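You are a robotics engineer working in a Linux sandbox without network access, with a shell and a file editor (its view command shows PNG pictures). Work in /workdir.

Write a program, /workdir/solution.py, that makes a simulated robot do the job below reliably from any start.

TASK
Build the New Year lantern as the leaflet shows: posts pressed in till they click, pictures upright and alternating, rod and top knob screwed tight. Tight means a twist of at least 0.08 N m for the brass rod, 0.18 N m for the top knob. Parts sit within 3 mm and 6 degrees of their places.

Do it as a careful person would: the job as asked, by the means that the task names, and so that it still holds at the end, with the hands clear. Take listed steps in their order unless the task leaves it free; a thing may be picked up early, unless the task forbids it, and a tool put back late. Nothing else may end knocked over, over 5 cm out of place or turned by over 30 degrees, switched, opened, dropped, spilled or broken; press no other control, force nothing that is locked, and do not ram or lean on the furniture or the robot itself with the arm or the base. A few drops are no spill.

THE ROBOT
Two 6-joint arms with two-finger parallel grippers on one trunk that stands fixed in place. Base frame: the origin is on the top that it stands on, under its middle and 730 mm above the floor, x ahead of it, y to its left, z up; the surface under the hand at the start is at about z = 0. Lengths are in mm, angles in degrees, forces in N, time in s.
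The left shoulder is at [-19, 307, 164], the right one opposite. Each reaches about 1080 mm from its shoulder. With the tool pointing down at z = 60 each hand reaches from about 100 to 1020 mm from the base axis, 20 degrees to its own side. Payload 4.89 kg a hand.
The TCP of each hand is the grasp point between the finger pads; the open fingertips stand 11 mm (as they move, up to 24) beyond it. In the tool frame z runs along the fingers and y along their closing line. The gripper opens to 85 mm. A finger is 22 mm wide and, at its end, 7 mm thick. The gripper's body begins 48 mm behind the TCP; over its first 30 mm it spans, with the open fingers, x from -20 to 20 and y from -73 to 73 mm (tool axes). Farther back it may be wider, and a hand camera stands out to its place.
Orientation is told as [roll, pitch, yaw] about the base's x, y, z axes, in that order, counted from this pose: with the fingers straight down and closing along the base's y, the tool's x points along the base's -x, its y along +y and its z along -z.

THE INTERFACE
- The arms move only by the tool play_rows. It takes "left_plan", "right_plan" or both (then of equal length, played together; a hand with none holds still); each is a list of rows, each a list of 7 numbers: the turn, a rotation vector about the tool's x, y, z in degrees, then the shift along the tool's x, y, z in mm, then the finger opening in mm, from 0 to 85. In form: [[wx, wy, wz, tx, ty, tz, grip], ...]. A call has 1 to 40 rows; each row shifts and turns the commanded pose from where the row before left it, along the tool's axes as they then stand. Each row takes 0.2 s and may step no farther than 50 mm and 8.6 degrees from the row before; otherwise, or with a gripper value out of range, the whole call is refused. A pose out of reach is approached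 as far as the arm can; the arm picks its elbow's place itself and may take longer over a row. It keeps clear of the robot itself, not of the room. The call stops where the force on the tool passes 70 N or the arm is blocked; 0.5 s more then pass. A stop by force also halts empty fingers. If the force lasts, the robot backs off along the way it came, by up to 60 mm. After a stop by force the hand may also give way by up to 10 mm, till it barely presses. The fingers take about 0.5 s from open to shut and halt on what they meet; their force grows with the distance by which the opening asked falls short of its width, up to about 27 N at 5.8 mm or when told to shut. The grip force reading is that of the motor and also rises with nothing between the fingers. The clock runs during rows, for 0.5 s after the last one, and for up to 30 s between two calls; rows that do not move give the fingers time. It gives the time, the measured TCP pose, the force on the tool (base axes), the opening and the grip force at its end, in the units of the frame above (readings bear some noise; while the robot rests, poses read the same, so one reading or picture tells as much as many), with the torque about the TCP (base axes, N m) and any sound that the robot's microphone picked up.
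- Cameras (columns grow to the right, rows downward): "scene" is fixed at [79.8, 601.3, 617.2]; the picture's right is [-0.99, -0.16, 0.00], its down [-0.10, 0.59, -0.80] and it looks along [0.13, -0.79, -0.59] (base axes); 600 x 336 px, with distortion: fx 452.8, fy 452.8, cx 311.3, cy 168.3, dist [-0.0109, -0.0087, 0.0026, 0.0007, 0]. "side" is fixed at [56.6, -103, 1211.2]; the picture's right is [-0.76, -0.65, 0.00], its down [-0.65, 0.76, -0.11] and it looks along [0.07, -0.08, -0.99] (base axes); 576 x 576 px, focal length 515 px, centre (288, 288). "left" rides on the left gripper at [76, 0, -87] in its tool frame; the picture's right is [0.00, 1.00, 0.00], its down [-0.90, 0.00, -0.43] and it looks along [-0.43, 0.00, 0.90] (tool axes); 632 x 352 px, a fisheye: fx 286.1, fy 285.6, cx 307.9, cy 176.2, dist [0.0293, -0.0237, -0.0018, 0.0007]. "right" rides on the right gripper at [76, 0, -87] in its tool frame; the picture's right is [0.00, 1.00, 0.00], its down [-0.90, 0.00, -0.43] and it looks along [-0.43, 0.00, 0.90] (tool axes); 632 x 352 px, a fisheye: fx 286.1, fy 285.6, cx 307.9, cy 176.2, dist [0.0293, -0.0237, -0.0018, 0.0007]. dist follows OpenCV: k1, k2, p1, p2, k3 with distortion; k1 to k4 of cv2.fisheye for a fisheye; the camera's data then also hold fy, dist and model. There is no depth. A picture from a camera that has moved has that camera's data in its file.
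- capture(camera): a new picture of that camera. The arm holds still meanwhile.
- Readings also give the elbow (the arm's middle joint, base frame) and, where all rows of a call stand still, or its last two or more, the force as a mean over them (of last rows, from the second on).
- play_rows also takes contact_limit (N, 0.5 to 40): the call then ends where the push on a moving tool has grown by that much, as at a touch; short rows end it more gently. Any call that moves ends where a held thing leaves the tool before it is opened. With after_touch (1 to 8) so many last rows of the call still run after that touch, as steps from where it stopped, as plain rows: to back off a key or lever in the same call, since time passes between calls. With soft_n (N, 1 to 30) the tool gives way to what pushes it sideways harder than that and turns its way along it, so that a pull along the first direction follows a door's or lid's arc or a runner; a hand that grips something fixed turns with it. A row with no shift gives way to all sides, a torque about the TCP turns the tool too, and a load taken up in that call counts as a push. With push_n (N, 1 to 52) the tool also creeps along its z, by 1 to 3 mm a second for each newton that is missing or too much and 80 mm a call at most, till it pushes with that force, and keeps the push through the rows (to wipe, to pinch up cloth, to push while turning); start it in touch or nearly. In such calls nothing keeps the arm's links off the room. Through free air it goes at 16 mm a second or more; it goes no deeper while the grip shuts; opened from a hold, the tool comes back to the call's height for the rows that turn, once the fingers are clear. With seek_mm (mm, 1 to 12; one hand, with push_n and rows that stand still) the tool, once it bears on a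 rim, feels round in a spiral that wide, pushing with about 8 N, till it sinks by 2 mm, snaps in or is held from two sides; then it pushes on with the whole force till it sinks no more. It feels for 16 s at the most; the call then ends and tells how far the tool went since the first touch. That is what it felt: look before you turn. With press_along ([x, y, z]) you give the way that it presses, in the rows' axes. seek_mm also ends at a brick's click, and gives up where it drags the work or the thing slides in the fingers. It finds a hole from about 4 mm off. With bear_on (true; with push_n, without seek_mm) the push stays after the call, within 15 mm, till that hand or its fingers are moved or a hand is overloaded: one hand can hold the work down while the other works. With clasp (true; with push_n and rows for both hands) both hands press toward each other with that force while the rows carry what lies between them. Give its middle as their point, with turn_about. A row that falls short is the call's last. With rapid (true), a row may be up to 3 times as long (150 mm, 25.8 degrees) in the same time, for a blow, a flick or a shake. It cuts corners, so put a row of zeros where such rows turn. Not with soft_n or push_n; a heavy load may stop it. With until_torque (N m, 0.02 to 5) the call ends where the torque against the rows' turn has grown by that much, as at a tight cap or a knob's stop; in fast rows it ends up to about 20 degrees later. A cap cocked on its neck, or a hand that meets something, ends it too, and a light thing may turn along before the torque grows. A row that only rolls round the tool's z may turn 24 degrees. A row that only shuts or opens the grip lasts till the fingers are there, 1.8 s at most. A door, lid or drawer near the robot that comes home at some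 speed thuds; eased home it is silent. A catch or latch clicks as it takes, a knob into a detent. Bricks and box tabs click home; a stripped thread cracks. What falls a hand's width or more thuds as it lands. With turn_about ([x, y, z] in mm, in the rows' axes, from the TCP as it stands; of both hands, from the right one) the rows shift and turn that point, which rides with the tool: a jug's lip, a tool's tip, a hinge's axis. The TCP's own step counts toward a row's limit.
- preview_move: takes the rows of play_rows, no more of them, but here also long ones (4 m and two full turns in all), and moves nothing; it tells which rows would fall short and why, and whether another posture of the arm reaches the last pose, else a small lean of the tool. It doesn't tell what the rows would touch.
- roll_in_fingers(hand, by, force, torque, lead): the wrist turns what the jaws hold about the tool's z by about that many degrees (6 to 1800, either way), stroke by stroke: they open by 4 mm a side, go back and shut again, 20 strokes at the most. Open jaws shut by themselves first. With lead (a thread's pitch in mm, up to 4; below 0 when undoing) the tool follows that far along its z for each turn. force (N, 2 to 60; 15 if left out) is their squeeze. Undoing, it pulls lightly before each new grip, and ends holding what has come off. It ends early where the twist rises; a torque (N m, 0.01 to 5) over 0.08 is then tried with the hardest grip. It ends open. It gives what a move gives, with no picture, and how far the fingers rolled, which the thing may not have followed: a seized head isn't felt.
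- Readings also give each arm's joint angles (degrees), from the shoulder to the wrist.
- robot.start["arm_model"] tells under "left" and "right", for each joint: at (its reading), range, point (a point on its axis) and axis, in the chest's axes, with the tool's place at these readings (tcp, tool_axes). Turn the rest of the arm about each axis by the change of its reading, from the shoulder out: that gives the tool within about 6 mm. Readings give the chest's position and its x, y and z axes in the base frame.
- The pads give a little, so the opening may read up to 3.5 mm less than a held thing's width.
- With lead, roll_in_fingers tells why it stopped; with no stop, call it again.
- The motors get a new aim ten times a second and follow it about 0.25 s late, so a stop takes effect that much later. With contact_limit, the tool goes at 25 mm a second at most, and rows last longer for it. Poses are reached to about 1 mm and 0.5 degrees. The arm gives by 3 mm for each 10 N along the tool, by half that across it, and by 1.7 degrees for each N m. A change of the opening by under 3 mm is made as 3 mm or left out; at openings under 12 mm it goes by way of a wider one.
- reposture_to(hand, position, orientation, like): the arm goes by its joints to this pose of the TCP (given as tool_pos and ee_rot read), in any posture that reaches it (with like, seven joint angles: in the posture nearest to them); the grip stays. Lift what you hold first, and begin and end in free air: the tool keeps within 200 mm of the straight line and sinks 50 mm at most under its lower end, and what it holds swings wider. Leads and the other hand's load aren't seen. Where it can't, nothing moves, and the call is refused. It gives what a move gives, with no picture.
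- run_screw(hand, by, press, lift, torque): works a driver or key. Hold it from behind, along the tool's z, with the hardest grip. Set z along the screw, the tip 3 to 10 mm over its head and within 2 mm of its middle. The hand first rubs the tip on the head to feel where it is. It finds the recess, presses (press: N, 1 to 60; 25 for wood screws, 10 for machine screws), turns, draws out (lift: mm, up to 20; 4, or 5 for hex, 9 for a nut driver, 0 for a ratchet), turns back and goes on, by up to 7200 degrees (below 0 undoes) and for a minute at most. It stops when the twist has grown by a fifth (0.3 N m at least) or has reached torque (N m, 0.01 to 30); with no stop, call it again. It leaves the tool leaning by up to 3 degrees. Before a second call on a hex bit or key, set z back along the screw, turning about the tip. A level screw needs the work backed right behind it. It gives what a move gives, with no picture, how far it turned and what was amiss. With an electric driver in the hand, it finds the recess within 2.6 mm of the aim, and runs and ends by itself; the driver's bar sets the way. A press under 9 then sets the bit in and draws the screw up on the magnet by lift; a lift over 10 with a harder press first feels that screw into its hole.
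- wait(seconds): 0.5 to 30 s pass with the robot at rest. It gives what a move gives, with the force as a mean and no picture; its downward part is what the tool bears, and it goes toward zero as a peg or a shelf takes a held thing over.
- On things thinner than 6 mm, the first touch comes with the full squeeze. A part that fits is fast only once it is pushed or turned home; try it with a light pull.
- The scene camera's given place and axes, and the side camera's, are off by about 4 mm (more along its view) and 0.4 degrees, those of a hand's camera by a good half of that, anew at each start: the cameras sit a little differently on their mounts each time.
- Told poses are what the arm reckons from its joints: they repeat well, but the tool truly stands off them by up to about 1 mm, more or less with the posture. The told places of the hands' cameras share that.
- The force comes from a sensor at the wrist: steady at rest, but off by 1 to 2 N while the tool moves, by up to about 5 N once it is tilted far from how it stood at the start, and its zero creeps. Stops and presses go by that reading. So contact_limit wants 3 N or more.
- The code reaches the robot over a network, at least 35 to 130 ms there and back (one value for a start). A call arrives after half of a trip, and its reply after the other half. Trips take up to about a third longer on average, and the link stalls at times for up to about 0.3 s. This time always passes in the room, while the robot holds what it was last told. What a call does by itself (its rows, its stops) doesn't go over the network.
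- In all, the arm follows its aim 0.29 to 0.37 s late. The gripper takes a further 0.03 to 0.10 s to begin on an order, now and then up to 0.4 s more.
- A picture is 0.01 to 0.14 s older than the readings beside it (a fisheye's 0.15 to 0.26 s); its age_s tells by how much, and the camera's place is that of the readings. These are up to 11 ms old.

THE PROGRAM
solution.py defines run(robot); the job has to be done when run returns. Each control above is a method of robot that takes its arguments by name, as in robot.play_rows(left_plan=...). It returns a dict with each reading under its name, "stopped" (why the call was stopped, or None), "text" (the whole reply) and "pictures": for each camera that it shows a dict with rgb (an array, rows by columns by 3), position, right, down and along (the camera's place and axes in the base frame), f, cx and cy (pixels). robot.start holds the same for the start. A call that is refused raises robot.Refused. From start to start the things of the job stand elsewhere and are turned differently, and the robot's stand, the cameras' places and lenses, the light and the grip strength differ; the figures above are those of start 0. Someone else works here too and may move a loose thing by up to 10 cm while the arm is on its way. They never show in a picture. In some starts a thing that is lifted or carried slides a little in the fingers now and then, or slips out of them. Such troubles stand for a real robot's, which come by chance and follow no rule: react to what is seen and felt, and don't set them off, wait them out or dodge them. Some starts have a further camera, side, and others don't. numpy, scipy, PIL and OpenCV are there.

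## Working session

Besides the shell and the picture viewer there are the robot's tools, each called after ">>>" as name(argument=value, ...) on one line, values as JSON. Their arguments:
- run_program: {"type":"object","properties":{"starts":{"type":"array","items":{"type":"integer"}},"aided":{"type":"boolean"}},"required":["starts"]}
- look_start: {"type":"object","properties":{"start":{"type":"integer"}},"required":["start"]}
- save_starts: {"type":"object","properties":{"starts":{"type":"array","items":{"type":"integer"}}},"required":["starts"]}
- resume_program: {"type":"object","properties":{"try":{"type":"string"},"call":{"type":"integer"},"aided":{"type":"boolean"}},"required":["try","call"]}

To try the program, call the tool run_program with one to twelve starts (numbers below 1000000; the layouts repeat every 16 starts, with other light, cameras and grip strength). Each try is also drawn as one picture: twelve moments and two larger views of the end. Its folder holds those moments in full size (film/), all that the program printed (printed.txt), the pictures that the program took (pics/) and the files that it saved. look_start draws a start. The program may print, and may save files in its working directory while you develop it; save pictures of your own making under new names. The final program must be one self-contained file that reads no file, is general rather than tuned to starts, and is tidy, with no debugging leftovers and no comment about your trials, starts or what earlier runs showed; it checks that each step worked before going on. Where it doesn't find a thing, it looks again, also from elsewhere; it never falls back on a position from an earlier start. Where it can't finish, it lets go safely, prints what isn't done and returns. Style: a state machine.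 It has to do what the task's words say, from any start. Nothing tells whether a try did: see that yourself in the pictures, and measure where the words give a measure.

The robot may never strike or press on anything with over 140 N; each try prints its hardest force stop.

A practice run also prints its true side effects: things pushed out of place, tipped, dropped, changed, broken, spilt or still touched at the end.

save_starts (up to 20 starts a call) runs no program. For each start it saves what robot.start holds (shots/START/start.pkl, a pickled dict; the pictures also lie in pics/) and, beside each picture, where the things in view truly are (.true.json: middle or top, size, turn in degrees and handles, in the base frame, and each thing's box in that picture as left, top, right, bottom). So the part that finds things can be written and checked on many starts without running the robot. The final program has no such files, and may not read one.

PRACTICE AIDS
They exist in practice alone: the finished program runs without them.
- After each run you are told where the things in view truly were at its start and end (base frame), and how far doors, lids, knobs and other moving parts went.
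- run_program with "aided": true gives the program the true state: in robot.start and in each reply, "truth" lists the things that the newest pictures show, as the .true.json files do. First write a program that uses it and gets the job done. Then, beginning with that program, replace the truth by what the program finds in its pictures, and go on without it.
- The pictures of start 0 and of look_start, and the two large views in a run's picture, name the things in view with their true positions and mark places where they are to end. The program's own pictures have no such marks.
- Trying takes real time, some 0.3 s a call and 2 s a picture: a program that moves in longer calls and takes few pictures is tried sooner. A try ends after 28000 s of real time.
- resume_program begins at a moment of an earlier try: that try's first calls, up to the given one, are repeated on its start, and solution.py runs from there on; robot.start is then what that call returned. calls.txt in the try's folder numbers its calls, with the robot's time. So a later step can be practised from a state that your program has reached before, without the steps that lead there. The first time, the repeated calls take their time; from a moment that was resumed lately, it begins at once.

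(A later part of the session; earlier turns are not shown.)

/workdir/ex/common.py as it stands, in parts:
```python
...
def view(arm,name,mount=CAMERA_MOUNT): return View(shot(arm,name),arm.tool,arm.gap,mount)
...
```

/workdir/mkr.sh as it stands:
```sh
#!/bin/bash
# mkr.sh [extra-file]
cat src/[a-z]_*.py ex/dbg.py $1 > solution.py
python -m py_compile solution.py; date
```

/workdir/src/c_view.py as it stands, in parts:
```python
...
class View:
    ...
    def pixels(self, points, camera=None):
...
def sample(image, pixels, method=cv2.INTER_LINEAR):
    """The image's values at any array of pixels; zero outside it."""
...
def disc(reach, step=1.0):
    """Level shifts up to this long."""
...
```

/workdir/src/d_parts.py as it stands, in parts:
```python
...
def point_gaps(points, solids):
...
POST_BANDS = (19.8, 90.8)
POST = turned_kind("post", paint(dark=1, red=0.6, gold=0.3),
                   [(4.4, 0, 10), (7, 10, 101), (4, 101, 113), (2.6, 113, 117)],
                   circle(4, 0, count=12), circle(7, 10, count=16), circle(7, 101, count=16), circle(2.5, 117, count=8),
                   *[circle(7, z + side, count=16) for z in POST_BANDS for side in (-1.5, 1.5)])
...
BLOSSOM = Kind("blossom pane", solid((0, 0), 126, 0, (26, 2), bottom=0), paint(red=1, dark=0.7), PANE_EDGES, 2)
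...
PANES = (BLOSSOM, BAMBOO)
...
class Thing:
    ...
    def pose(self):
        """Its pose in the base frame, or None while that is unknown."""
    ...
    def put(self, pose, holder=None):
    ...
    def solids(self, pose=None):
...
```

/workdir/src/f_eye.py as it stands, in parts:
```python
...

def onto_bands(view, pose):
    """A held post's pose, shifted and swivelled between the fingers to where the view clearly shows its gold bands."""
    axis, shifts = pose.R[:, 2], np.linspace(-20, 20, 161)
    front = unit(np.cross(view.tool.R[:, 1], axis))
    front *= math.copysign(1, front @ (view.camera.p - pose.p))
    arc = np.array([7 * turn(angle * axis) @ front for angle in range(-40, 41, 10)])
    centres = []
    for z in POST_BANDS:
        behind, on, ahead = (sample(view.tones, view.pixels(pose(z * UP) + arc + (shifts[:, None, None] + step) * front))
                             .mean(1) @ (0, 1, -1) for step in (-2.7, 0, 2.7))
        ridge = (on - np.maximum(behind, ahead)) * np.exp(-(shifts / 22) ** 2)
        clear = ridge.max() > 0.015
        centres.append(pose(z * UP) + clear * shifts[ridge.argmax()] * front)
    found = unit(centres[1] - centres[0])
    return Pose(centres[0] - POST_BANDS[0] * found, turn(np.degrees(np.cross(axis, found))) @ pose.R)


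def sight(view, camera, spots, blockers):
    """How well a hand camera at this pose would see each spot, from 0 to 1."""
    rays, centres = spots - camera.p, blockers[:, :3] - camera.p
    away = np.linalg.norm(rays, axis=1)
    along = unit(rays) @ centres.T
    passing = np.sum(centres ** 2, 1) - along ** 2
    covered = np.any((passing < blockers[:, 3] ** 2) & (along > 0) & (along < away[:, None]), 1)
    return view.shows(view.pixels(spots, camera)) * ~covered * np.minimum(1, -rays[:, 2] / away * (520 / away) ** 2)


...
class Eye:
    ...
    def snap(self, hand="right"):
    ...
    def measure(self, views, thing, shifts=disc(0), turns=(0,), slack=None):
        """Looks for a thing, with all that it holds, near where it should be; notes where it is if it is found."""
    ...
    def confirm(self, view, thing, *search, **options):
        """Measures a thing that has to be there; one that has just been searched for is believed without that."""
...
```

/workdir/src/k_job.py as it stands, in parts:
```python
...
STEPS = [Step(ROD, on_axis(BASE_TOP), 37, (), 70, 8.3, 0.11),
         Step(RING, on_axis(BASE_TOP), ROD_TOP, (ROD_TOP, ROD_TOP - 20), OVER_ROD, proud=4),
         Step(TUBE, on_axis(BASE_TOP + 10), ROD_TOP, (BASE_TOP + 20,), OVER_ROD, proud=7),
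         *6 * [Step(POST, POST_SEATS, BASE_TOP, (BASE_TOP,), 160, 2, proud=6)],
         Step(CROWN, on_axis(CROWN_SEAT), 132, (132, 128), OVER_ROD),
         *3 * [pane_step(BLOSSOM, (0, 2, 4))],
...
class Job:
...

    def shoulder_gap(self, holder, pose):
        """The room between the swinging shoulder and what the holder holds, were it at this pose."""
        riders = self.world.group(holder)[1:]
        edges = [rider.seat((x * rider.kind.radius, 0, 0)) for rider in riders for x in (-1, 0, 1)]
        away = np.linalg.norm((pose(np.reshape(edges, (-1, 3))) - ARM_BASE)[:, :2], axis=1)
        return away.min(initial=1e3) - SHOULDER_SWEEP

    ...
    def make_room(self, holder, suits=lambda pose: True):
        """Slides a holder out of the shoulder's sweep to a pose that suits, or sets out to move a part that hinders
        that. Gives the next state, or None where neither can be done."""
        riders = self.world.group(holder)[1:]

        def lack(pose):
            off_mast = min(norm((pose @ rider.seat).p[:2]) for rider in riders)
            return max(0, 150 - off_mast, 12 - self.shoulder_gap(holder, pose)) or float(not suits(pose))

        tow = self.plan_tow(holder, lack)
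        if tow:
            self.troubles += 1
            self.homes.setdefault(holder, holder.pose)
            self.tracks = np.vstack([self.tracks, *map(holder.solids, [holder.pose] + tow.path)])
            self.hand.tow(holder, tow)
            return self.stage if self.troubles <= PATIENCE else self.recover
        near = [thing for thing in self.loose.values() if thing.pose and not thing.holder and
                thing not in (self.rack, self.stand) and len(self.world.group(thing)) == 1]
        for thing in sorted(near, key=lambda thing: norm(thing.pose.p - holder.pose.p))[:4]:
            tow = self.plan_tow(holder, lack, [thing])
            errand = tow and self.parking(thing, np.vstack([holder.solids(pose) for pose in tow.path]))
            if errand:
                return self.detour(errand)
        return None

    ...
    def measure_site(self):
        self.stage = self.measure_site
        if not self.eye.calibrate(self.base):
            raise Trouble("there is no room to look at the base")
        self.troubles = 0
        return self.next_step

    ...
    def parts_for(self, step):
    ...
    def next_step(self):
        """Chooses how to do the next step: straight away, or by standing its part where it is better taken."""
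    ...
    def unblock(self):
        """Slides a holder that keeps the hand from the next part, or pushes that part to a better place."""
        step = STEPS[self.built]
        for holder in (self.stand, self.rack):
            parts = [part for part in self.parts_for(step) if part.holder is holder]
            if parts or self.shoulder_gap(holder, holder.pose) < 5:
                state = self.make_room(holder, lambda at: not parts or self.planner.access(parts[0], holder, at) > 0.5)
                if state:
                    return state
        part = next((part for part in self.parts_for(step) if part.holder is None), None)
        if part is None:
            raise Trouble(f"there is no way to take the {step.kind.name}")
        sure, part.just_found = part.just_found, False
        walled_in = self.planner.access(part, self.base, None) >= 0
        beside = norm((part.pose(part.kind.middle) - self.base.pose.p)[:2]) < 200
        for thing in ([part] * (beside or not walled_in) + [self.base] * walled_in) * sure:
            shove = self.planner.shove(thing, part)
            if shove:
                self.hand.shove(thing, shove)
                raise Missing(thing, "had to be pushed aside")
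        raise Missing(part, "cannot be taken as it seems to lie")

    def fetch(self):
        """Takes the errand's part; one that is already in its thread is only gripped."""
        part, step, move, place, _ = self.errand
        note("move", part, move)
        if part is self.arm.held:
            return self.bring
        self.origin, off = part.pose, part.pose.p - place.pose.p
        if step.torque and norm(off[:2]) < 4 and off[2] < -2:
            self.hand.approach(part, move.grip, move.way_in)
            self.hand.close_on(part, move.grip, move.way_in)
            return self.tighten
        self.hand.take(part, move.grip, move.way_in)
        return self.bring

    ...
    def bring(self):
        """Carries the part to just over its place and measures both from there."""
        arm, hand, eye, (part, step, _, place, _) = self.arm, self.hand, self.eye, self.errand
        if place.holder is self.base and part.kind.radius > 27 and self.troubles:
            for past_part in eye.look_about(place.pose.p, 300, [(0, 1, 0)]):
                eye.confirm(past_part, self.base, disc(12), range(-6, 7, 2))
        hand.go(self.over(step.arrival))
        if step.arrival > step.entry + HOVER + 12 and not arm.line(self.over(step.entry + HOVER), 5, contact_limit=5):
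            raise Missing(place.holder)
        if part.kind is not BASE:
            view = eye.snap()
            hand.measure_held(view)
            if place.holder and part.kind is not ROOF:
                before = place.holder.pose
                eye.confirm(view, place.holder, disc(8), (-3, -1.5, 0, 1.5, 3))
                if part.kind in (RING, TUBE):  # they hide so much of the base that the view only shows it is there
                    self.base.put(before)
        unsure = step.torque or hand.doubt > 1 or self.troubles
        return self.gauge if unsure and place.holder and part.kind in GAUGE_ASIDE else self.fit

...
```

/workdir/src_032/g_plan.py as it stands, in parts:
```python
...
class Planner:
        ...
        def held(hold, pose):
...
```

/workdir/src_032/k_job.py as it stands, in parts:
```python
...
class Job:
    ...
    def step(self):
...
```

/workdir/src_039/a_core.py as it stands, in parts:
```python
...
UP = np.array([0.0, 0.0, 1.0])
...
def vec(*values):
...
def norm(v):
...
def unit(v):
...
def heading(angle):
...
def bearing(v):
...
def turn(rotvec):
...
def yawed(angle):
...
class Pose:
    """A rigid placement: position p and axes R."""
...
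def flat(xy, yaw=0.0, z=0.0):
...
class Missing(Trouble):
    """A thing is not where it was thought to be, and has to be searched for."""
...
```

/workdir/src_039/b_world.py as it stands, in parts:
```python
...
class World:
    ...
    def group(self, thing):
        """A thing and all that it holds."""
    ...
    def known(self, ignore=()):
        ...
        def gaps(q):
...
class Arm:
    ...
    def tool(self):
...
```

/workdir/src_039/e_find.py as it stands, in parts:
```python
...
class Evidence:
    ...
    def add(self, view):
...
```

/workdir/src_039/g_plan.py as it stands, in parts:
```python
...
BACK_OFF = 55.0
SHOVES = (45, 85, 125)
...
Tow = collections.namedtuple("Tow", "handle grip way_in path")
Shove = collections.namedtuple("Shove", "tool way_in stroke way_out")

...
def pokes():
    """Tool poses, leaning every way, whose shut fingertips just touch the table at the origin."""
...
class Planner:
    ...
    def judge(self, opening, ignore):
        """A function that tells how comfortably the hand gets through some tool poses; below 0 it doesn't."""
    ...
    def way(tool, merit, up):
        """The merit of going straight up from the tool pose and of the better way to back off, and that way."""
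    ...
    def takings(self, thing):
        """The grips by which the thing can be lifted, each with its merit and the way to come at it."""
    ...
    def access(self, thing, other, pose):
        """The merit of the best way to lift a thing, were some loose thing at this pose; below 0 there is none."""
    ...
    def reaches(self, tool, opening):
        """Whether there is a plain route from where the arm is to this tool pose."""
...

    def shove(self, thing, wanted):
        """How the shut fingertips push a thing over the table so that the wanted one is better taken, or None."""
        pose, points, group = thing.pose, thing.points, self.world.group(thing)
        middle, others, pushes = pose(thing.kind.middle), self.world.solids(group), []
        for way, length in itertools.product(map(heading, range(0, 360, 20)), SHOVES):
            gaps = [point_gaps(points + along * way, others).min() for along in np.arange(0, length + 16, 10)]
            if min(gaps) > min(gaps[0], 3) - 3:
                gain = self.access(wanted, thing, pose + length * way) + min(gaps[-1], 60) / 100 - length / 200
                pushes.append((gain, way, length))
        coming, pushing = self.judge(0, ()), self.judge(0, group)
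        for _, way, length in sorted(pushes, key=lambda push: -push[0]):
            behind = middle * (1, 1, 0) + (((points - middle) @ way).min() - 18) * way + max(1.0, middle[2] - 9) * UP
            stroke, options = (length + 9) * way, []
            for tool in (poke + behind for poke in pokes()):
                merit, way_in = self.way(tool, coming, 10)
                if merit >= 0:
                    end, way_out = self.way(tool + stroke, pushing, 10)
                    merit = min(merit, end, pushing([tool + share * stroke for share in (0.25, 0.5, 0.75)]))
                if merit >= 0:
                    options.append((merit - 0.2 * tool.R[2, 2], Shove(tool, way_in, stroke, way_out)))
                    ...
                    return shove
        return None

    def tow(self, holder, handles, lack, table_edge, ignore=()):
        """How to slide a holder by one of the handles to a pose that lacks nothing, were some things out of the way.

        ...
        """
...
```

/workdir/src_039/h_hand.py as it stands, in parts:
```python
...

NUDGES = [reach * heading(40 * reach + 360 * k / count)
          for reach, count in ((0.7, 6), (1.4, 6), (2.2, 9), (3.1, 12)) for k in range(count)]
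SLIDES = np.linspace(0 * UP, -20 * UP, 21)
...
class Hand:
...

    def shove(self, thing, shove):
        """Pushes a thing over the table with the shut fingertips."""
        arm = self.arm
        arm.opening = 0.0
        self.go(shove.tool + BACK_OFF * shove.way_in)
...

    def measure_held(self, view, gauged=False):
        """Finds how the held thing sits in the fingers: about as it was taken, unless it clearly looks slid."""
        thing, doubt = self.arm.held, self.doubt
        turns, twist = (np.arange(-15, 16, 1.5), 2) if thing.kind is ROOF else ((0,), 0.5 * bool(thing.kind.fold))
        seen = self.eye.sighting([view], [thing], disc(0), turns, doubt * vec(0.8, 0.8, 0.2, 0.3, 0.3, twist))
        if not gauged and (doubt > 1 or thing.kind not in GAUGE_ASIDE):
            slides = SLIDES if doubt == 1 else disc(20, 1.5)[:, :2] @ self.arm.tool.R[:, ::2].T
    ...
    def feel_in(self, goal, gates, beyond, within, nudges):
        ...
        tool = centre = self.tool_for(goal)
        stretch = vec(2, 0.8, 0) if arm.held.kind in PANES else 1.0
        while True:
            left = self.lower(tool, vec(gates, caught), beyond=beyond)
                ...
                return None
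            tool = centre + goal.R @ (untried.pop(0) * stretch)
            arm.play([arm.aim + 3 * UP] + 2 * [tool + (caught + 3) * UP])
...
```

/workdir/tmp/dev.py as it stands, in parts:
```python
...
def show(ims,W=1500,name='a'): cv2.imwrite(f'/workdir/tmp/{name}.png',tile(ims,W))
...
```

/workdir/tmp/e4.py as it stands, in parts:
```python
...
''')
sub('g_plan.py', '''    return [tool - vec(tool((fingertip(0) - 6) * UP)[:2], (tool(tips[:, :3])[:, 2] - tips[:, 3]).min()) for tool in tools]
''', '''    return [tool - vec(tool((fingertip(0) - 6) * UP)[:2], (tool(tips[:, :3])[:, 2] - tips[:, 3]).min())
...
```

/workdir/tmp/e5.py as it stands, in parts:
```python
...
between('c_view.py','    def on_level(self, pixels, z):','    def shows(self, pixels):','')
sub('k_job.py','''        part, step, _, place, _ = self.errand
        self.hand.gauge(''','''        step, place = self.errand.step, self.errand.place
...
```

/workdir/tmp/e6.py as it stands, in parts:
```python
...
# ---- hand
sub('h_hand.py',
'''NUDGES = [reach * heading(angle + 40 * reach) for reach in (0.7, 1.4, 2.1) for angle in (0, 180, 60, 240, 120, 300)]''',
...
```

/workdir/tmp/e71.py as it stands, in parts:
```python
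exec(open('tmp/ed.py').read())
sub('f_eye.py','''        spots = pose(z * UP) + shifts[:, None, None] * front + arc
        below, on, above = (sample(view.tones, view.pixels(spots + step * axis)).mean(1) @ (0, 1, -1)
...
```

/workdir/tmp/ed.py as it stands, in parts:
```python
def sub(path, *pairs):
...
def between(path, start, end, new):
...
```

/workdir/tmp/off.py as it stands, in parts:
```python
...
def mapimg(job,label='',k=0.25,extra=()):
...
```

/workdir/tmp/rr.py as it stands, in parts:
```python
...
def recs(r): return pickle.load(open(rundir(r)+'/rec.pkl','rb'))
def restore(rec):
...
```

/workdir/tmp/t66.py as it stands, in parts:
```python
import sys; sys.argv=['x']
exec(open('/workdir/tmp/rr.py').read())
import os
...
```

View /workdir/tmp/a.png

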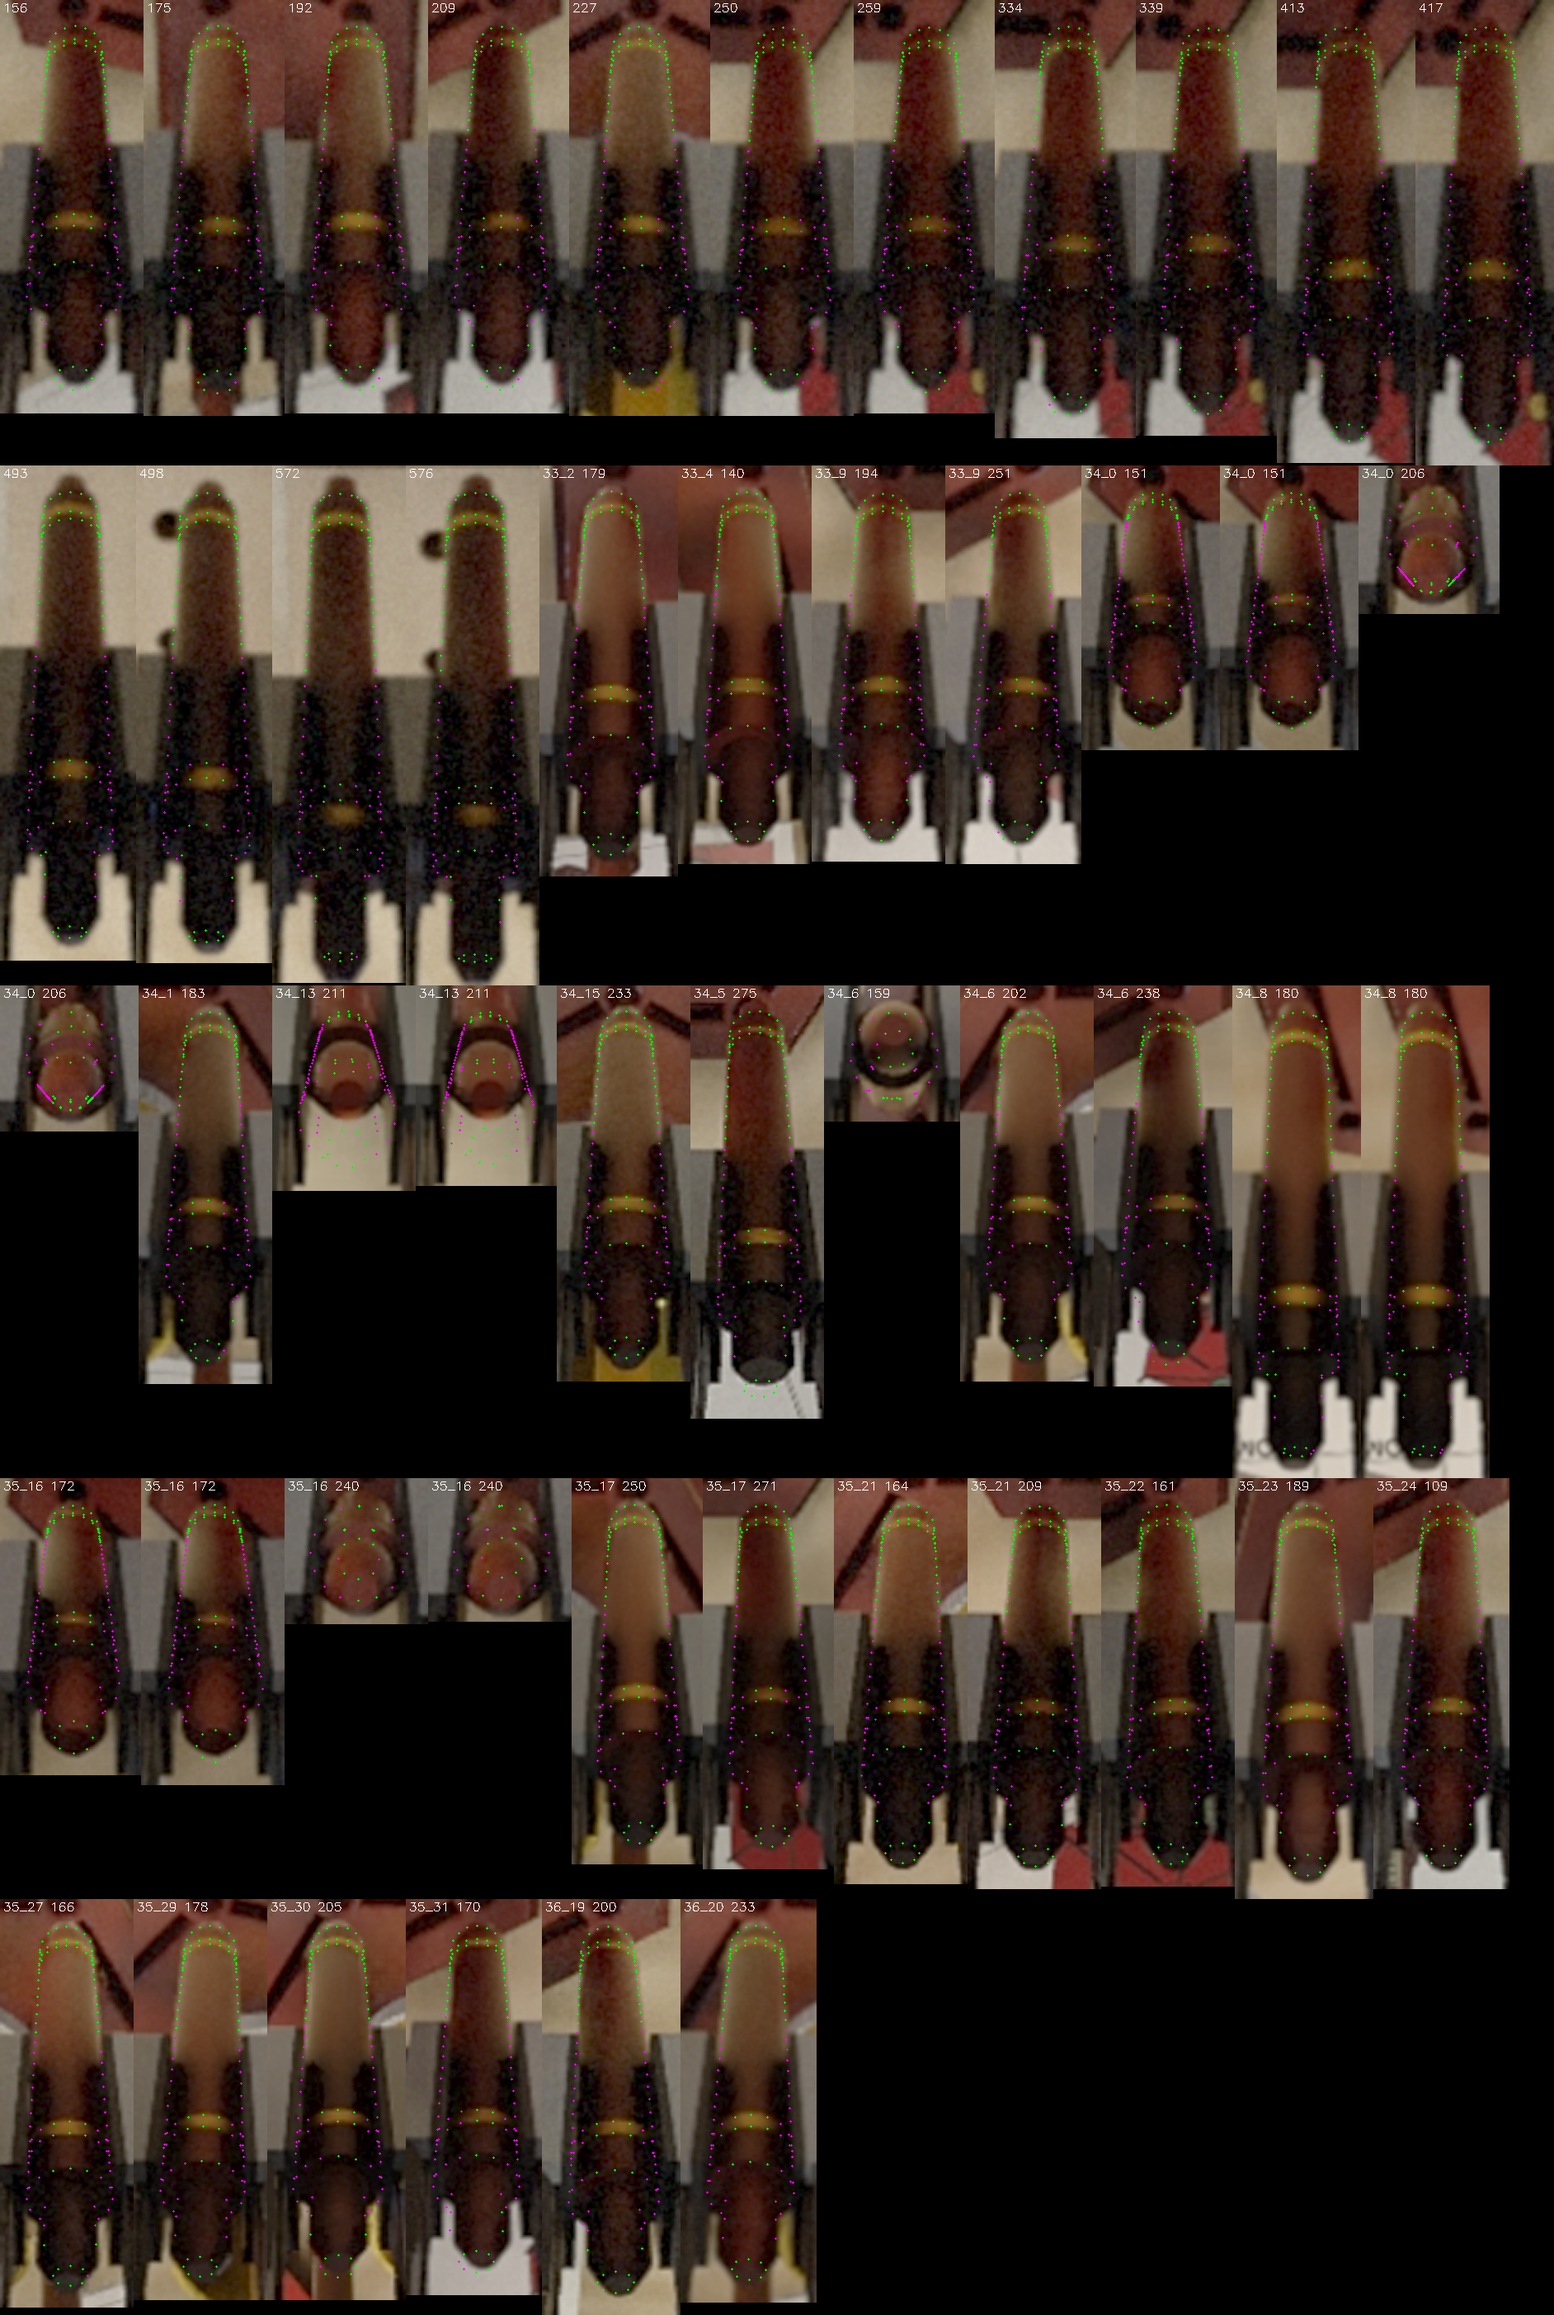

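```bash
cd /workdir && cat > tmp/e72.py <<'E'
exec(open('tmp/ed.py').read())
between('f_eye.py','def onto_bands(view, pose):','def sight(view, camera','''def onto_bands(view, pose):
    """A held post's pose, shifted and swivelled between the fingers to where the view clearly shows its gold bands."""
    axis, centres, shifts = pose.R[:, 2], pose(np.outer(POST_BANDS, UP)), np.linspace(-20, 20, 161)
    front = unit(np.cross(view.tool.R[:, 1], axis))
    front *= math.copysign(1, front @ (view.camera.p - pose.p))
    arc = np.array([7 * turn(angle * axis) @ front for angle in range(-40, 41, 10)])
    for centre in centres:
        spots = centre + arc + np.add.outer((-2.7, 0, 2.7), shifts)[..., None, None] * front
        behind, on, ahead = sample(view.tones, view.pixels(spots)).mean(2) @ (0, 1, -1)
        ridge = (on - np.maximum(behind, ahead)) * np.exp(-(shifts / 22) ** 2)
        if ridge.max() > 0.015 and 0.15 < unit(view.camera.p - centre - 7 * front) @ front < 0.85:
            centre += shifts[ridge.argmax()] * front
    found = unit(centres[1] - centres[0])
    return Pose(centres[0] - POST_BANDS[0] * found, turn(np.degrees(np.cross(axis, found))) @ pose.R)


''')
sub('h_hand.py','''        thing, doubt = self.arm.held, self.doubt
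''','''        thing, doubt = self.arm.held, self.doubt
        if gauged and thing.kind is POST:
            thing.put(onto_bands(view, thing.pose), self.arm)
''','''        stretch = vec(2, 0.8, 0) if arm.held.kind in PANES else 1.0
''','''        frame = yawed(bearing(tool.R[:, 1]) - 90)
''','''centre + goal.R @ (untried.pop(0) * stretch)''','''centre + frame @ untried.pop(0)''',
'''NUDGES = [reach * heading(40 * reach + 360 * k / count)
''','''# A held part's place is less sure across the closing line than along it, so the nudges reach farther that way.
NUDGES = [reach * heading(40 * reach + 360 * k / count) * (1.8, 0.85, 0)
''')
between('k_job.py','''        part = next((part for part in self.parts_for(step) if part.holder is None), None)''','''    def fetch(self):''','''        part = min((part for part in self.parts_for(step) if part.pose), key=lambda part: part.holder is not None)
        sure, part.just_found = part.just_found and part.holder is None, False
        pushable = [part]
        if sure and self.planner.access(part, self.base, None) >= 0:
            beside = norm((part.pose(part.kind.middle) - self.base.pose.p)[:2]) < 200
            pushable = [part, self.base] if beside else [self.base]
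        for thing in pushable if sure else ():
            shove = self.planner.shove(thing, part)
            if shove:
                self.hand.shove(thing, shove)
                raise Missing(thing, "had to be pushed aside")
        raise Missing(part, "cannot be taken as it seems to lie")

''')
sub('k_job.py','''        view = eye.snap()
        eye.confirm(view, place.holder or part, disc(8, 1.2), range(-30, 30, 2) if step.torque else range(-8, 9, 2))
''','''        view, turns = eye.snap(), range(-30, 30, 2) if step.torque else range(-8, 9, 2)
        if place.holder in (self.rack, self.stand):
            eye.measure([view], place.holder, disc(8, 1.2), turns)
            eye.confirm(view, part, slack=np.zeros(6))
        else:
            eye.confirm(view, place.holder or part, disc(8, 1.2), turns)
''')
E
python tmp/e72.py && ./mkr.sh && python tmp/t67.py | cut -c1-90 | head -80 | awk 'NR<=15 || /lean 0.[357]|lean -0.[57]/'; grep -n '\] \* \|) \* [a-z_.]*$\|\* (not\|\* bool\|\* sure' src/*.py | cut -c1-170
```

```text
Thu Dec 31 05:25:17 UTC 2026
156 [ 1.7  0.  93. ] 0.4 [ 1.5  0.1 93.1] 0.4 0.52
175 [-2. -0. 93.] 0.3 [-1.9 -0.1 93. ] 0.3 0.78
192 [ 1.5  0.  93. ] 0.1 [ 1.4  0.7 93.1] 0.1 0.72
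209 [-1.2  0.  93. ] 0.1 [-2.1  0.4 93.1] 0.4 0.57
227 [ 0.  0. 93.] 0.3 [ 0.8  0.  93. ] 0.8 0.58
250 [ 1.1 -0.  93. ] 0.6 [ 1.2  0.9 93.1] 0.5 0.64
259 [ 0.2 -0.  93. ] 0.2 [ 0.3  0.9 93.1] 0.2 0.52
334 [ 3.9  0.  93. ] 3.5 [ 4.2 -0.8 93. ] 3.5 0.58
339 [ 3.4  0.  93. ] 3.6 [ 3.7  0.8 93.1] 3.4 0.55
413 [ 8.2  0.  92.9] 8.5 [ 8.4 -1.  92.8] 8.5 0.65
417 [ 8.3  0.  92.9] 8.7 [ 8.4 -0.6 92.9] 8.7 0.58
493 [16.1  0.  92.4] 15.6 [15.   0.2 92.6] 15.8 0.72
498 [16.5 -0.  92.3] 15.8 [16.8 -0.1 92.2] 16.0 0.49
572 [23.1  0.  91.7] 21.2 [23.8  0.3 91.6] 21.2 0.74
576 [23.5  0.  91.7] 21.6 [24.3  0.  91.4] 21.9 0.71
034_start0 151 bring check 5 lean 0.3 [-4.  -0.  -1.1] 0.4
034_start0 151 bring check 5 lean 0.3 [-2.8 -0.  -0.7] 1.2
035_start16 172 bring press 11 lean 0.3 [-3.5 -0.  -0.9] 0.4
035_start16 172 bring press 11 lean 0.3 [-2.9 -0.  -0.7] 0.8
036_start32 148 bring press 6 lean 0.3 [-2.3 -0.  -0.6] 1.2
036_start32 148 bring press 6 lean 0.3 [-2.1 -0.  -0.6] 1.2
036_start38 281 bring press 6 lean 0.3 [-2.1  0.  -0.6] 1.6
036_start40 277 bring check 4 lean -0.7 [2.5 0.  2.6] 2.4
036_start40 290 bring check 4 lean -0.7 [ 2.7 -0.   2.7] 2.4
036_start40 303 bring check 4 lean -0.7 [ 2.5 -0.   2.5] 1.6
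036_start40 355 bring check 4 lean -0.7 [2.9 0.  3. ] 2.6
036_start40 381 bring check 4 lean -0.7 [ 2.6 -0.   2.6] 3.4
038_start48 167 bring check 5 lean 0.3 [-2.1 -0.  -0.5] 0.6
src/b_world.py:28:    for at, by, half in ((x * cos + y * sin, way[0] * cos + way[1] * sin, solids[:, 4] + radius),
src/b_world.py:29:                         (y * cos - x * sin, way[1] * cos - way[0] * sin, solids[:, 5] + radius),
src/b_world.py:293:        self.play([self.aim] * 2)
src/c_view.py:62:                           int(1.08 * self.focal[0] * math.asin(size)) + 1, 0, -1)
src/c_view.py:72:        return local[..., :2] * (angle * self.distortion(angle) / out)[..., None] * self.focal + self.centre
src/c_view.py:160:    spots = pixels[:, None] + offsets[:, None] * normals[:, None]
src/c_view.py:182:    return pixels + offset[:, None] * normals, normals, weight, offset
src/c_view.py:246:    line = np.arange(-math.ceil(reach / step), math.ceil(reach / step) + 1) * step
src/e_find.py:37:        line = np.arange(-math.ceil(reach / self.step), math.ceil(reach / self.step) + 1) * self.step
src/e_find.py:140:    places = leads[:, :3] + leads[:, 3:] * ((heights + anchors[:, 2] - leads[:, 2]) / leads[:, 5])[:, None] - anchors
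src/f_eye.py:43:            top, bottom = (np.mean(vec(paint_on[seen & end], [0.4] * 20)) for end in (heights > 92, heights < 34))
src/f_eye.py:56:        spots = centre + arc + np.add.outer((-2.7, 0, 2.7), shifts)[..., None, None] * front
src/f_eye.py:60:            centre += shifts[ridge.argmax()] * front
src/f_eye.py:62:    return Pose(centres[0] - POST_BANDS[0] * found, turn(np.degrees(np.cross(axis, found))) @ pose.R)
src/f_eye.py:227:        free = self.sighting(views, members, shifts, turns, vec(6, 6, 6, 6, 6, 6 * bool(kind.fold))).pose
src/f_eye.py:229:        for variant in [rest] * bool(rest) + [free] * (not kind.resting(free)):
src/f_eye.py:246:            drawn = [Pose(), kind.lying or Pose()] + [ON_EDGE] * (kind in PANES), (0, 360), 90 if kind.lying else 15
src/h_hand.py:119:        turns, twist = (np.arange(-15, 16, 1.5), 2) if thing.kind is ROOF else ((0,), 0.5 * bool(thing.kind.fold))
src/h_hand.py:132:        aside = GAUGE_ASIDE[thing.kind] * (pose if thing.kind in PANES else tool).R[:, 1] * (1, 1, 0)
src/h_hand.py:183:                arm.play([arm.aim] * 8, push_n=push)
src/k_job.py:99:        undone += ["a post has not clicked"] * bool(self.unpressed)
src/k_job.py:199:        rests = [(Pose(), kind.radius, (pose.yaw,))] * (kind not in PANES)
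src/k_job.py:200:        rests += [(kind.lying, kind.height / 2, range(0, 360, 30))] * bool(kind.lying and pose.tilt > 15)
src/k_job.py:222:            standing += [(step, holder)] * bool(suited and stands)
src/k_job.py:371:        for group in [[part] for part in strays] + [shelved] * bool(shelved):
src/k_job.py:463:            tool = hand.feel_in(place.pose, gates, beyond, within, NUDGES * sure)
```

```bash
cd /workdir && sed -i 's/@ front < 0.85:/@ front < 0.82:/' src/f_eye.py && ./mkr.sh && cat > tmp/t68.py <<'E'
import sys; sys.argv=['x']
exec(open('/workdir/tmp/rr.py').read())
r='038_start45'; R=recs(r)
cands=[x for x in R if x['state']=='next_step' and x['thing'] is None]
rec=next(x for x in cands if restore(x).built==12)
rng=np.random.default_rng(1)
for k in range(14):
    job=restore(rec); b=job.base.pose; print('base',b.p) if not k else 0
    pane=next(t for t in job.parts_for(STEPS[12]))
    ang=rng.uniform(0,360); yaw=ang+90+rng.normal(0,25)
    if k==0: off=vec(383-429,-348+467,0); yaw=-54
    else: off=128*heading(ang)
    pane.put(flat(b.p+off,yaw)@BLOSSOM.lying); pane.just_found=True
    if point_gaps(pane.points,job.world.known([pane])).min()<0: print(k,'overlap'); continue
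    t0=time.time(); log=[]
    def shove(thing,sh): log.append(f'shove {thing.kind.name} {np.round(sh.stroke)}'); thing.put(thing.pose+sh.stroke)
    job.hand.shove=shove
    for it in range(5):
        try:
            s=job.next_step(); log.append(s.__name__)
            if s.__name__=='unblock': s=job.unblock(); log.append(s.__name__)
            if s.__name__=='fetch': log.append(f'{job.errand.place.holder and job.errand.place.holder.kind.name} {job.errand.move.merit:.2f}'); break
        except Missing as m: log.append(str(m)); pane.just_found=True
    print(k,np.round(off),round(yaw),log,round(time.time()-t0),flush=True)
E
timeout 560 python tmp/t68.py
```

```text
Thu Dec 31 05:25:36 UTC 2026
base [ 425.3682661  -452.97906008    0.        ]
0 overlap
1 overlap
2 [-48. 118.   0.] 213 ['fetch', 'rack 0.57'] 1
3 overlap
4 [-122.  -39.    0.] 295 ['unblock', 'shove blossom pane [-72.  60.   0.]', 'the blossom pane had to be pushed aside', 'unblock', 'shove blossom pane [ -9. -53.   0.]', 'the blossom pane had to be pushed aside', 'fetch', 'None 0.29'] 92
5 [   3. -128.    0.] 375 ['unblock', 'shove blossom pane [-51. -18.   0.]', 'the blossom pane had to be pushed aside', 'fetch', 'None 0.67'] 8
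6 [-61. 112.   0.] 205 ['fetch', 'rack 0.27'] 1
7 [-42. 121.   0.] 214 ['fetch', 'rack 0.57'] 1
8 [85. 96.  0.] 131 ['unblock', 'shove blossom pane [-41. -35.   0.]', 'the blossom pane had to be pushed aside', 'unblock', 'shove blossom pane [ -9. -53.   0.]', 'the blossom pane had to be pushed aside', 'unblock', 'shove base [-126.  -46.    0.]', 'the base had to be pushed aside', 'fetch', 'None 0.91'] 39
9 [ 37. 123.   0.] 157 ['unblock', 'shove blossom pane [-72.  60.   0.]', 'the blossom pane had to be pushed aside', 'fetch', 'None 0.97'] 11
10 [   0. -128.    0.] 353 ['unblock', 'shove blossom pane [54.  0.  0.]', 'the blossom pane had to be pushed aside', 'unblock', 'the blossom pane cannot be taken as it seems to lie', 'unblock', 'the blossom pane cannot be taken as it seems to lie', 'unblock', 'the blossom pane cannot be taken as it seems to lie', 'unblock', 'the blossom pane cannot be taken as it seems to lie'] 6
11 [-127.   12.    0.] 290 ['unblock', 'shove blossom pane [-41. -35.   0.]', 'the blossom pane had to be pushed aside', 'fetch', 'None 0.97'] 39
12 overlap
13 [-124.  -33.    0.] 274 ['fetch', 'None 0.23'] 32
```

```bash
cd /workdir && cat > tmp/t69.py <<'E'
import sys; sys.argv=['x']
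exec(open('/workdir/tmp/rr.py').read())
r='038_start45'; R=recs(r)
rec=next(x for x in R if x['state']=='next_step' and x['thing'] is None and restore(x).built==12)
job=restore(rec); b=job.base.pose
pane=next(t for t in job.parts_for(STEPS[12]))
ims=[]
for off in ((0,-128,0),(54,-128,0)):
    pane.put(flat(b.p+off,353)@BLOSSOM.lying)
    ims.append(cv2.resize(mapimg(job),None,fx=2.3,fy=2.3))
    P=job.planner
    print(len(P.takings(pane)),P.access(pane,job.base,None))
    pose,points=pane.pose,pane.points; others=job.world.solids([pane])
    for way,length in itertools.product(range(0,360,20),SHOVES):
        w=heading(way); gaps=[point_gaps(points+a*w,others).min() for a in np.arange(0,length+16,10)]
        if min(gaps)>min(gaps[0],3)-3: print(way,length,round(P.access(pane,pane,pose+length*w),2),round(gaps[-1]),end='; ')
    print()
show(ims,1900)
E
python tmp/t69.py
```

```text
0 1.26799729790091
0 45 -1.0 8; 
0 -1.0
180 45 -1.0 3; 
```

View /workdir/tmp/a.png

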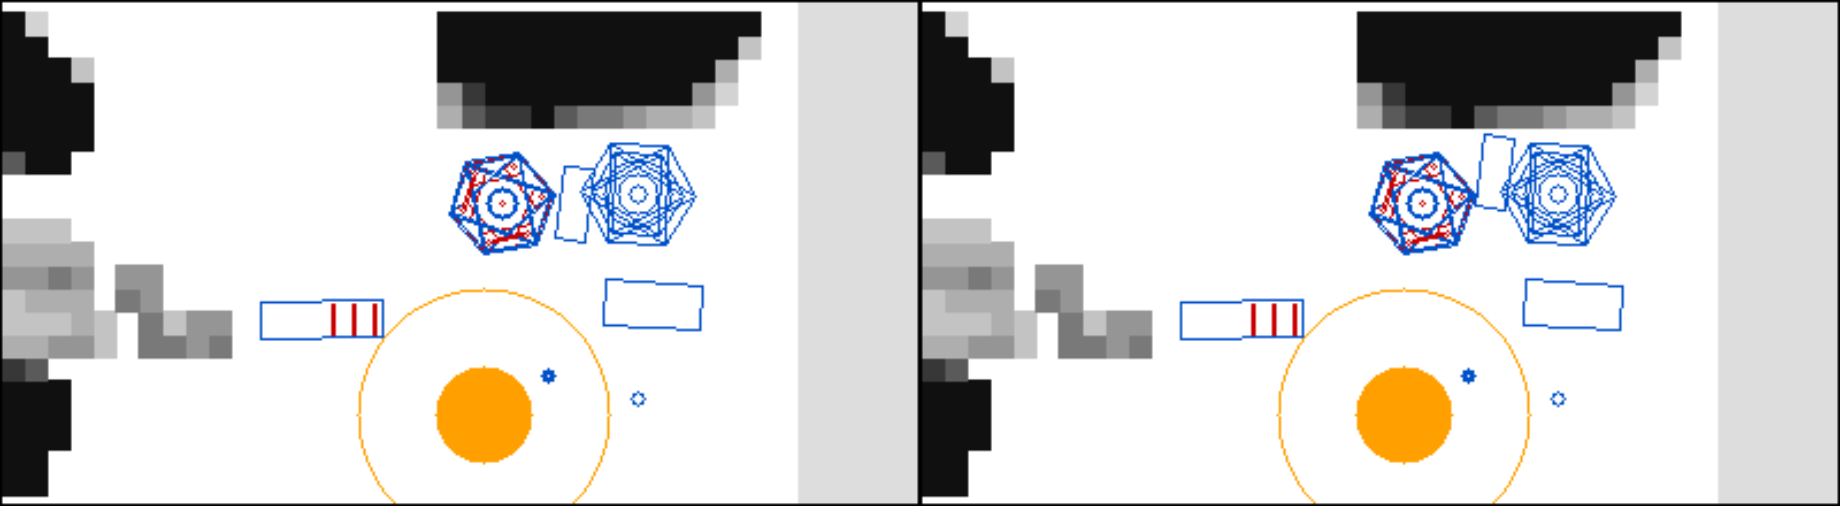

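```bash
cd /workdir && cat > tmp/e73.py <<'E'
exec(open('tmp/ed.py').read())
between('g_plan.py','    def shove(self, thing, wanted):','    def tow(self, holder, handles','''    def pushes(self, thing, wanted):
        """The ways and lengths that a thing is free to slide, each with what it gains for taking the wanted one."""
        pose, points, others = thing.pose, thing.points, self.world.solids(self.world.group(thing))
        for way, length in itertools.product(map(heading, range(0, 360, 20)), SHOVES):
            gaps = [point_gaps(points + along * way, others).min() for along in np.arange(0, length + 16, 10)]
            if min(gaps) > min(gaps[0], 3) - 3:
                gain = self.access(wanted, thing, pose + length * way) + min(gaps[-1], 60) / 100 - length / 200
                yield gain - 0.7 * (thing is not wanted), thing, way, length

    def shove(self, wanted, neighbours):
        """How the shut fingertips push a thing, or a neighbour that hinders, so that it is better taken; or None."""
        things = [wanted] + [thing for thing in neighbours if self.access(wanted, thing, None) >= 0]
        pushes = sorted((push for thing in things for push in self.pushes(thing, wanted)), key=lambda push: -push[0])
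        coming = self.judge(0, ())
        for _, thing, way, length in pushes:
            middle, pushing = thing.pose(thing.kind.middle), self.judge(0, self.world.group(thing))
            back = ((thing.points - middle) @ way).min() - 18
            behind, stroke, options = vec((middle + back * way)[:2], max(1.0, middle[2] - 9)), (length + 9) * way, []
            for tool in (poke + behind for poke in pokes()):
                merit, way_in = self.way(tool, coming, 10)
                if merit >= 0:
                    end, way_out = self.way(tool + stroke, pushing, 10)
                    merit = min(merit, end, pushing([tool + share * stroke for share in (0.25, 0.5, 0.75)]))
                if merit >= 0:
                    options.append((merit - 0.2 * tool.R[2, 2], Shove(thing, tool, way_in, stroke, way_out)))
            for _, shove in sorted(options, key=lambda option: -option[0])[:6]:
                if self.reaches(shove.tool + BACK_OFF * shove.way_in, 0):
                    return shove
        return None

''')
sub('g_plan.py','"tool way_in stroke way_out"','"thing tool way_in stroke way_out"')
sub('h_hand.py','''    def shove(self, thing, shove):
        """Pushes a thing over the table with the shut fingertips."""
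        arm = self.arm
''','''    def shove(self, shove):
        """Pushes a thing over the table with the shut fingertips."""
        arm, thing = self.arm, shove.thing
''')
between('k_job.py','''        pushable = [part]''','''        raise Missing(part, "cannot be taken as it seems to lie")''','''        shove = sure and self.planner.shove(part, [thing for thing in self.movables() if thing is not part])
        if shove:
            self.hand.shove(shove)
            raise Missing(shove.thing, "had to be pushed aside")
''')
sub('k_job.py','''        near = [thing for thing in self.loose.values() if thing.pose and not thing.holder and
                thing not in (self.rack, self.stand) and len(self.world.group(thing)) == 1]
''','''        near = [thing for thing in self.movables() if len(self.world.group(thing)) == 1]
''','''    def shoulder_gap(self, holder, pose):''','''    def movables(self):
        """The lantern's own parts that rest on the table, the base among them."""
        return [thing for thing in self.world.things
                if thing.pose and not thing.holder and thing not in (self.rack, self.stand)]

    def shoulder_gap(self, holder, pose):''','''"""Slides a holder that keeps the hand from the next part, or pushes that part to a better place."""''','''"""Slides a holder that keeps the hand from the next part, or pushes that part or its neighbour aside."""''')
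E
python tmp/e73.py && ./mkr.sh && sed -i 's/def shove(thing,sh): log.append(f.shove {thing.kind.name} {np.round(sh.stroke)}.); thing.put(thing.pose+sh.stroke)/def shove(sh): thing=sh.thing; log.append(f"shove {thing.kind.name} {np.round(sh.stroke)}"); thing.put(thing.pose+sh.stroke)/' tmp/t68.py && timeout 570 python tmp/t68.py
```

```text
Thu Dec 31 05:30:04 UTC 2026
base [ 425.3682661  -452.97906008    0.        ]
0 overlap
1 overlap
2 [-48. 118.   0.] 213 ['fetch', 'rack 0.57'] 1
3 overlap
4 [-122.  -39.    0.] 295 ['unblock', 'shove blossom pane [-72.  60.   0.]', 'the blossom pane had to be pushed aside', 'unblock', 'shove blossom pane [ -9. -53.   0.]', 'the blossom pane had to be pushed aside', 'fetch', 'None 0.29'] 105
5 [   3. -128.    0.] 375 ['unblock', 'shove roof [ -9. -53.   0.]', 'the roof had to be pushed aside', 'fetch', 'None 1.03'] 11
6 [-61. 112.   0.] 205 ['fetch', 'rack 0.27'] 1
7 [-42. 121.   0.] 214 ['fetch', 'rack 0.57'] 1
8 [85. 96.  0.] 131 ['unblock', 'shove base [-41. -35.   0.]', 'the base had to be pushed aside', 'fetch', 'None 0.83'] 16
9 [ 37. 123.   0.] 157 ['unblock', 'shove blossom pane [-72.  60.   0.]', 'the blossom pane had to be pushed aside', 'fetch', 'None 0.97'] 12
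10 [   0. -128.    0.] 353 ['unblock', 'shove base [-27.  47.   0.]', 'the base had to be pushed aside', 'fetch', 'None 0.66'] 8
11 [-127.   12.    0.] 290 ['unblock', 'shove blossom pane [-41. -35.   0.]', 'the blossom pane had to be pushed aside', 'fetch', 'None 0.97'] 36
12 overlap
13 [-124.  -33.    0.] 274 ['fetch', 'None 0.23'] 31
```

```bash
cd /workdir && ./mkr.sh && rm -rf src_040 && cp -r src src_040 && timeout 500 python tmp/mock.py 15 2>&1 | tail -3 | cut -c1-300
```

```text
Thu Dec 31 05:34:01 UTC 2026
  views 7
  views 7
15 cpu 67 robot 711 calls 239 rack[112.   0.] (place_base 29s) base[0. 0.] ro13 li13 sh13 po12 po12 po13 po13 po13 po13 cr12 bl13 bl13 bl12 ba13 ba13 ba12 ro13 ja13 to13 rack[16.  0.]
```

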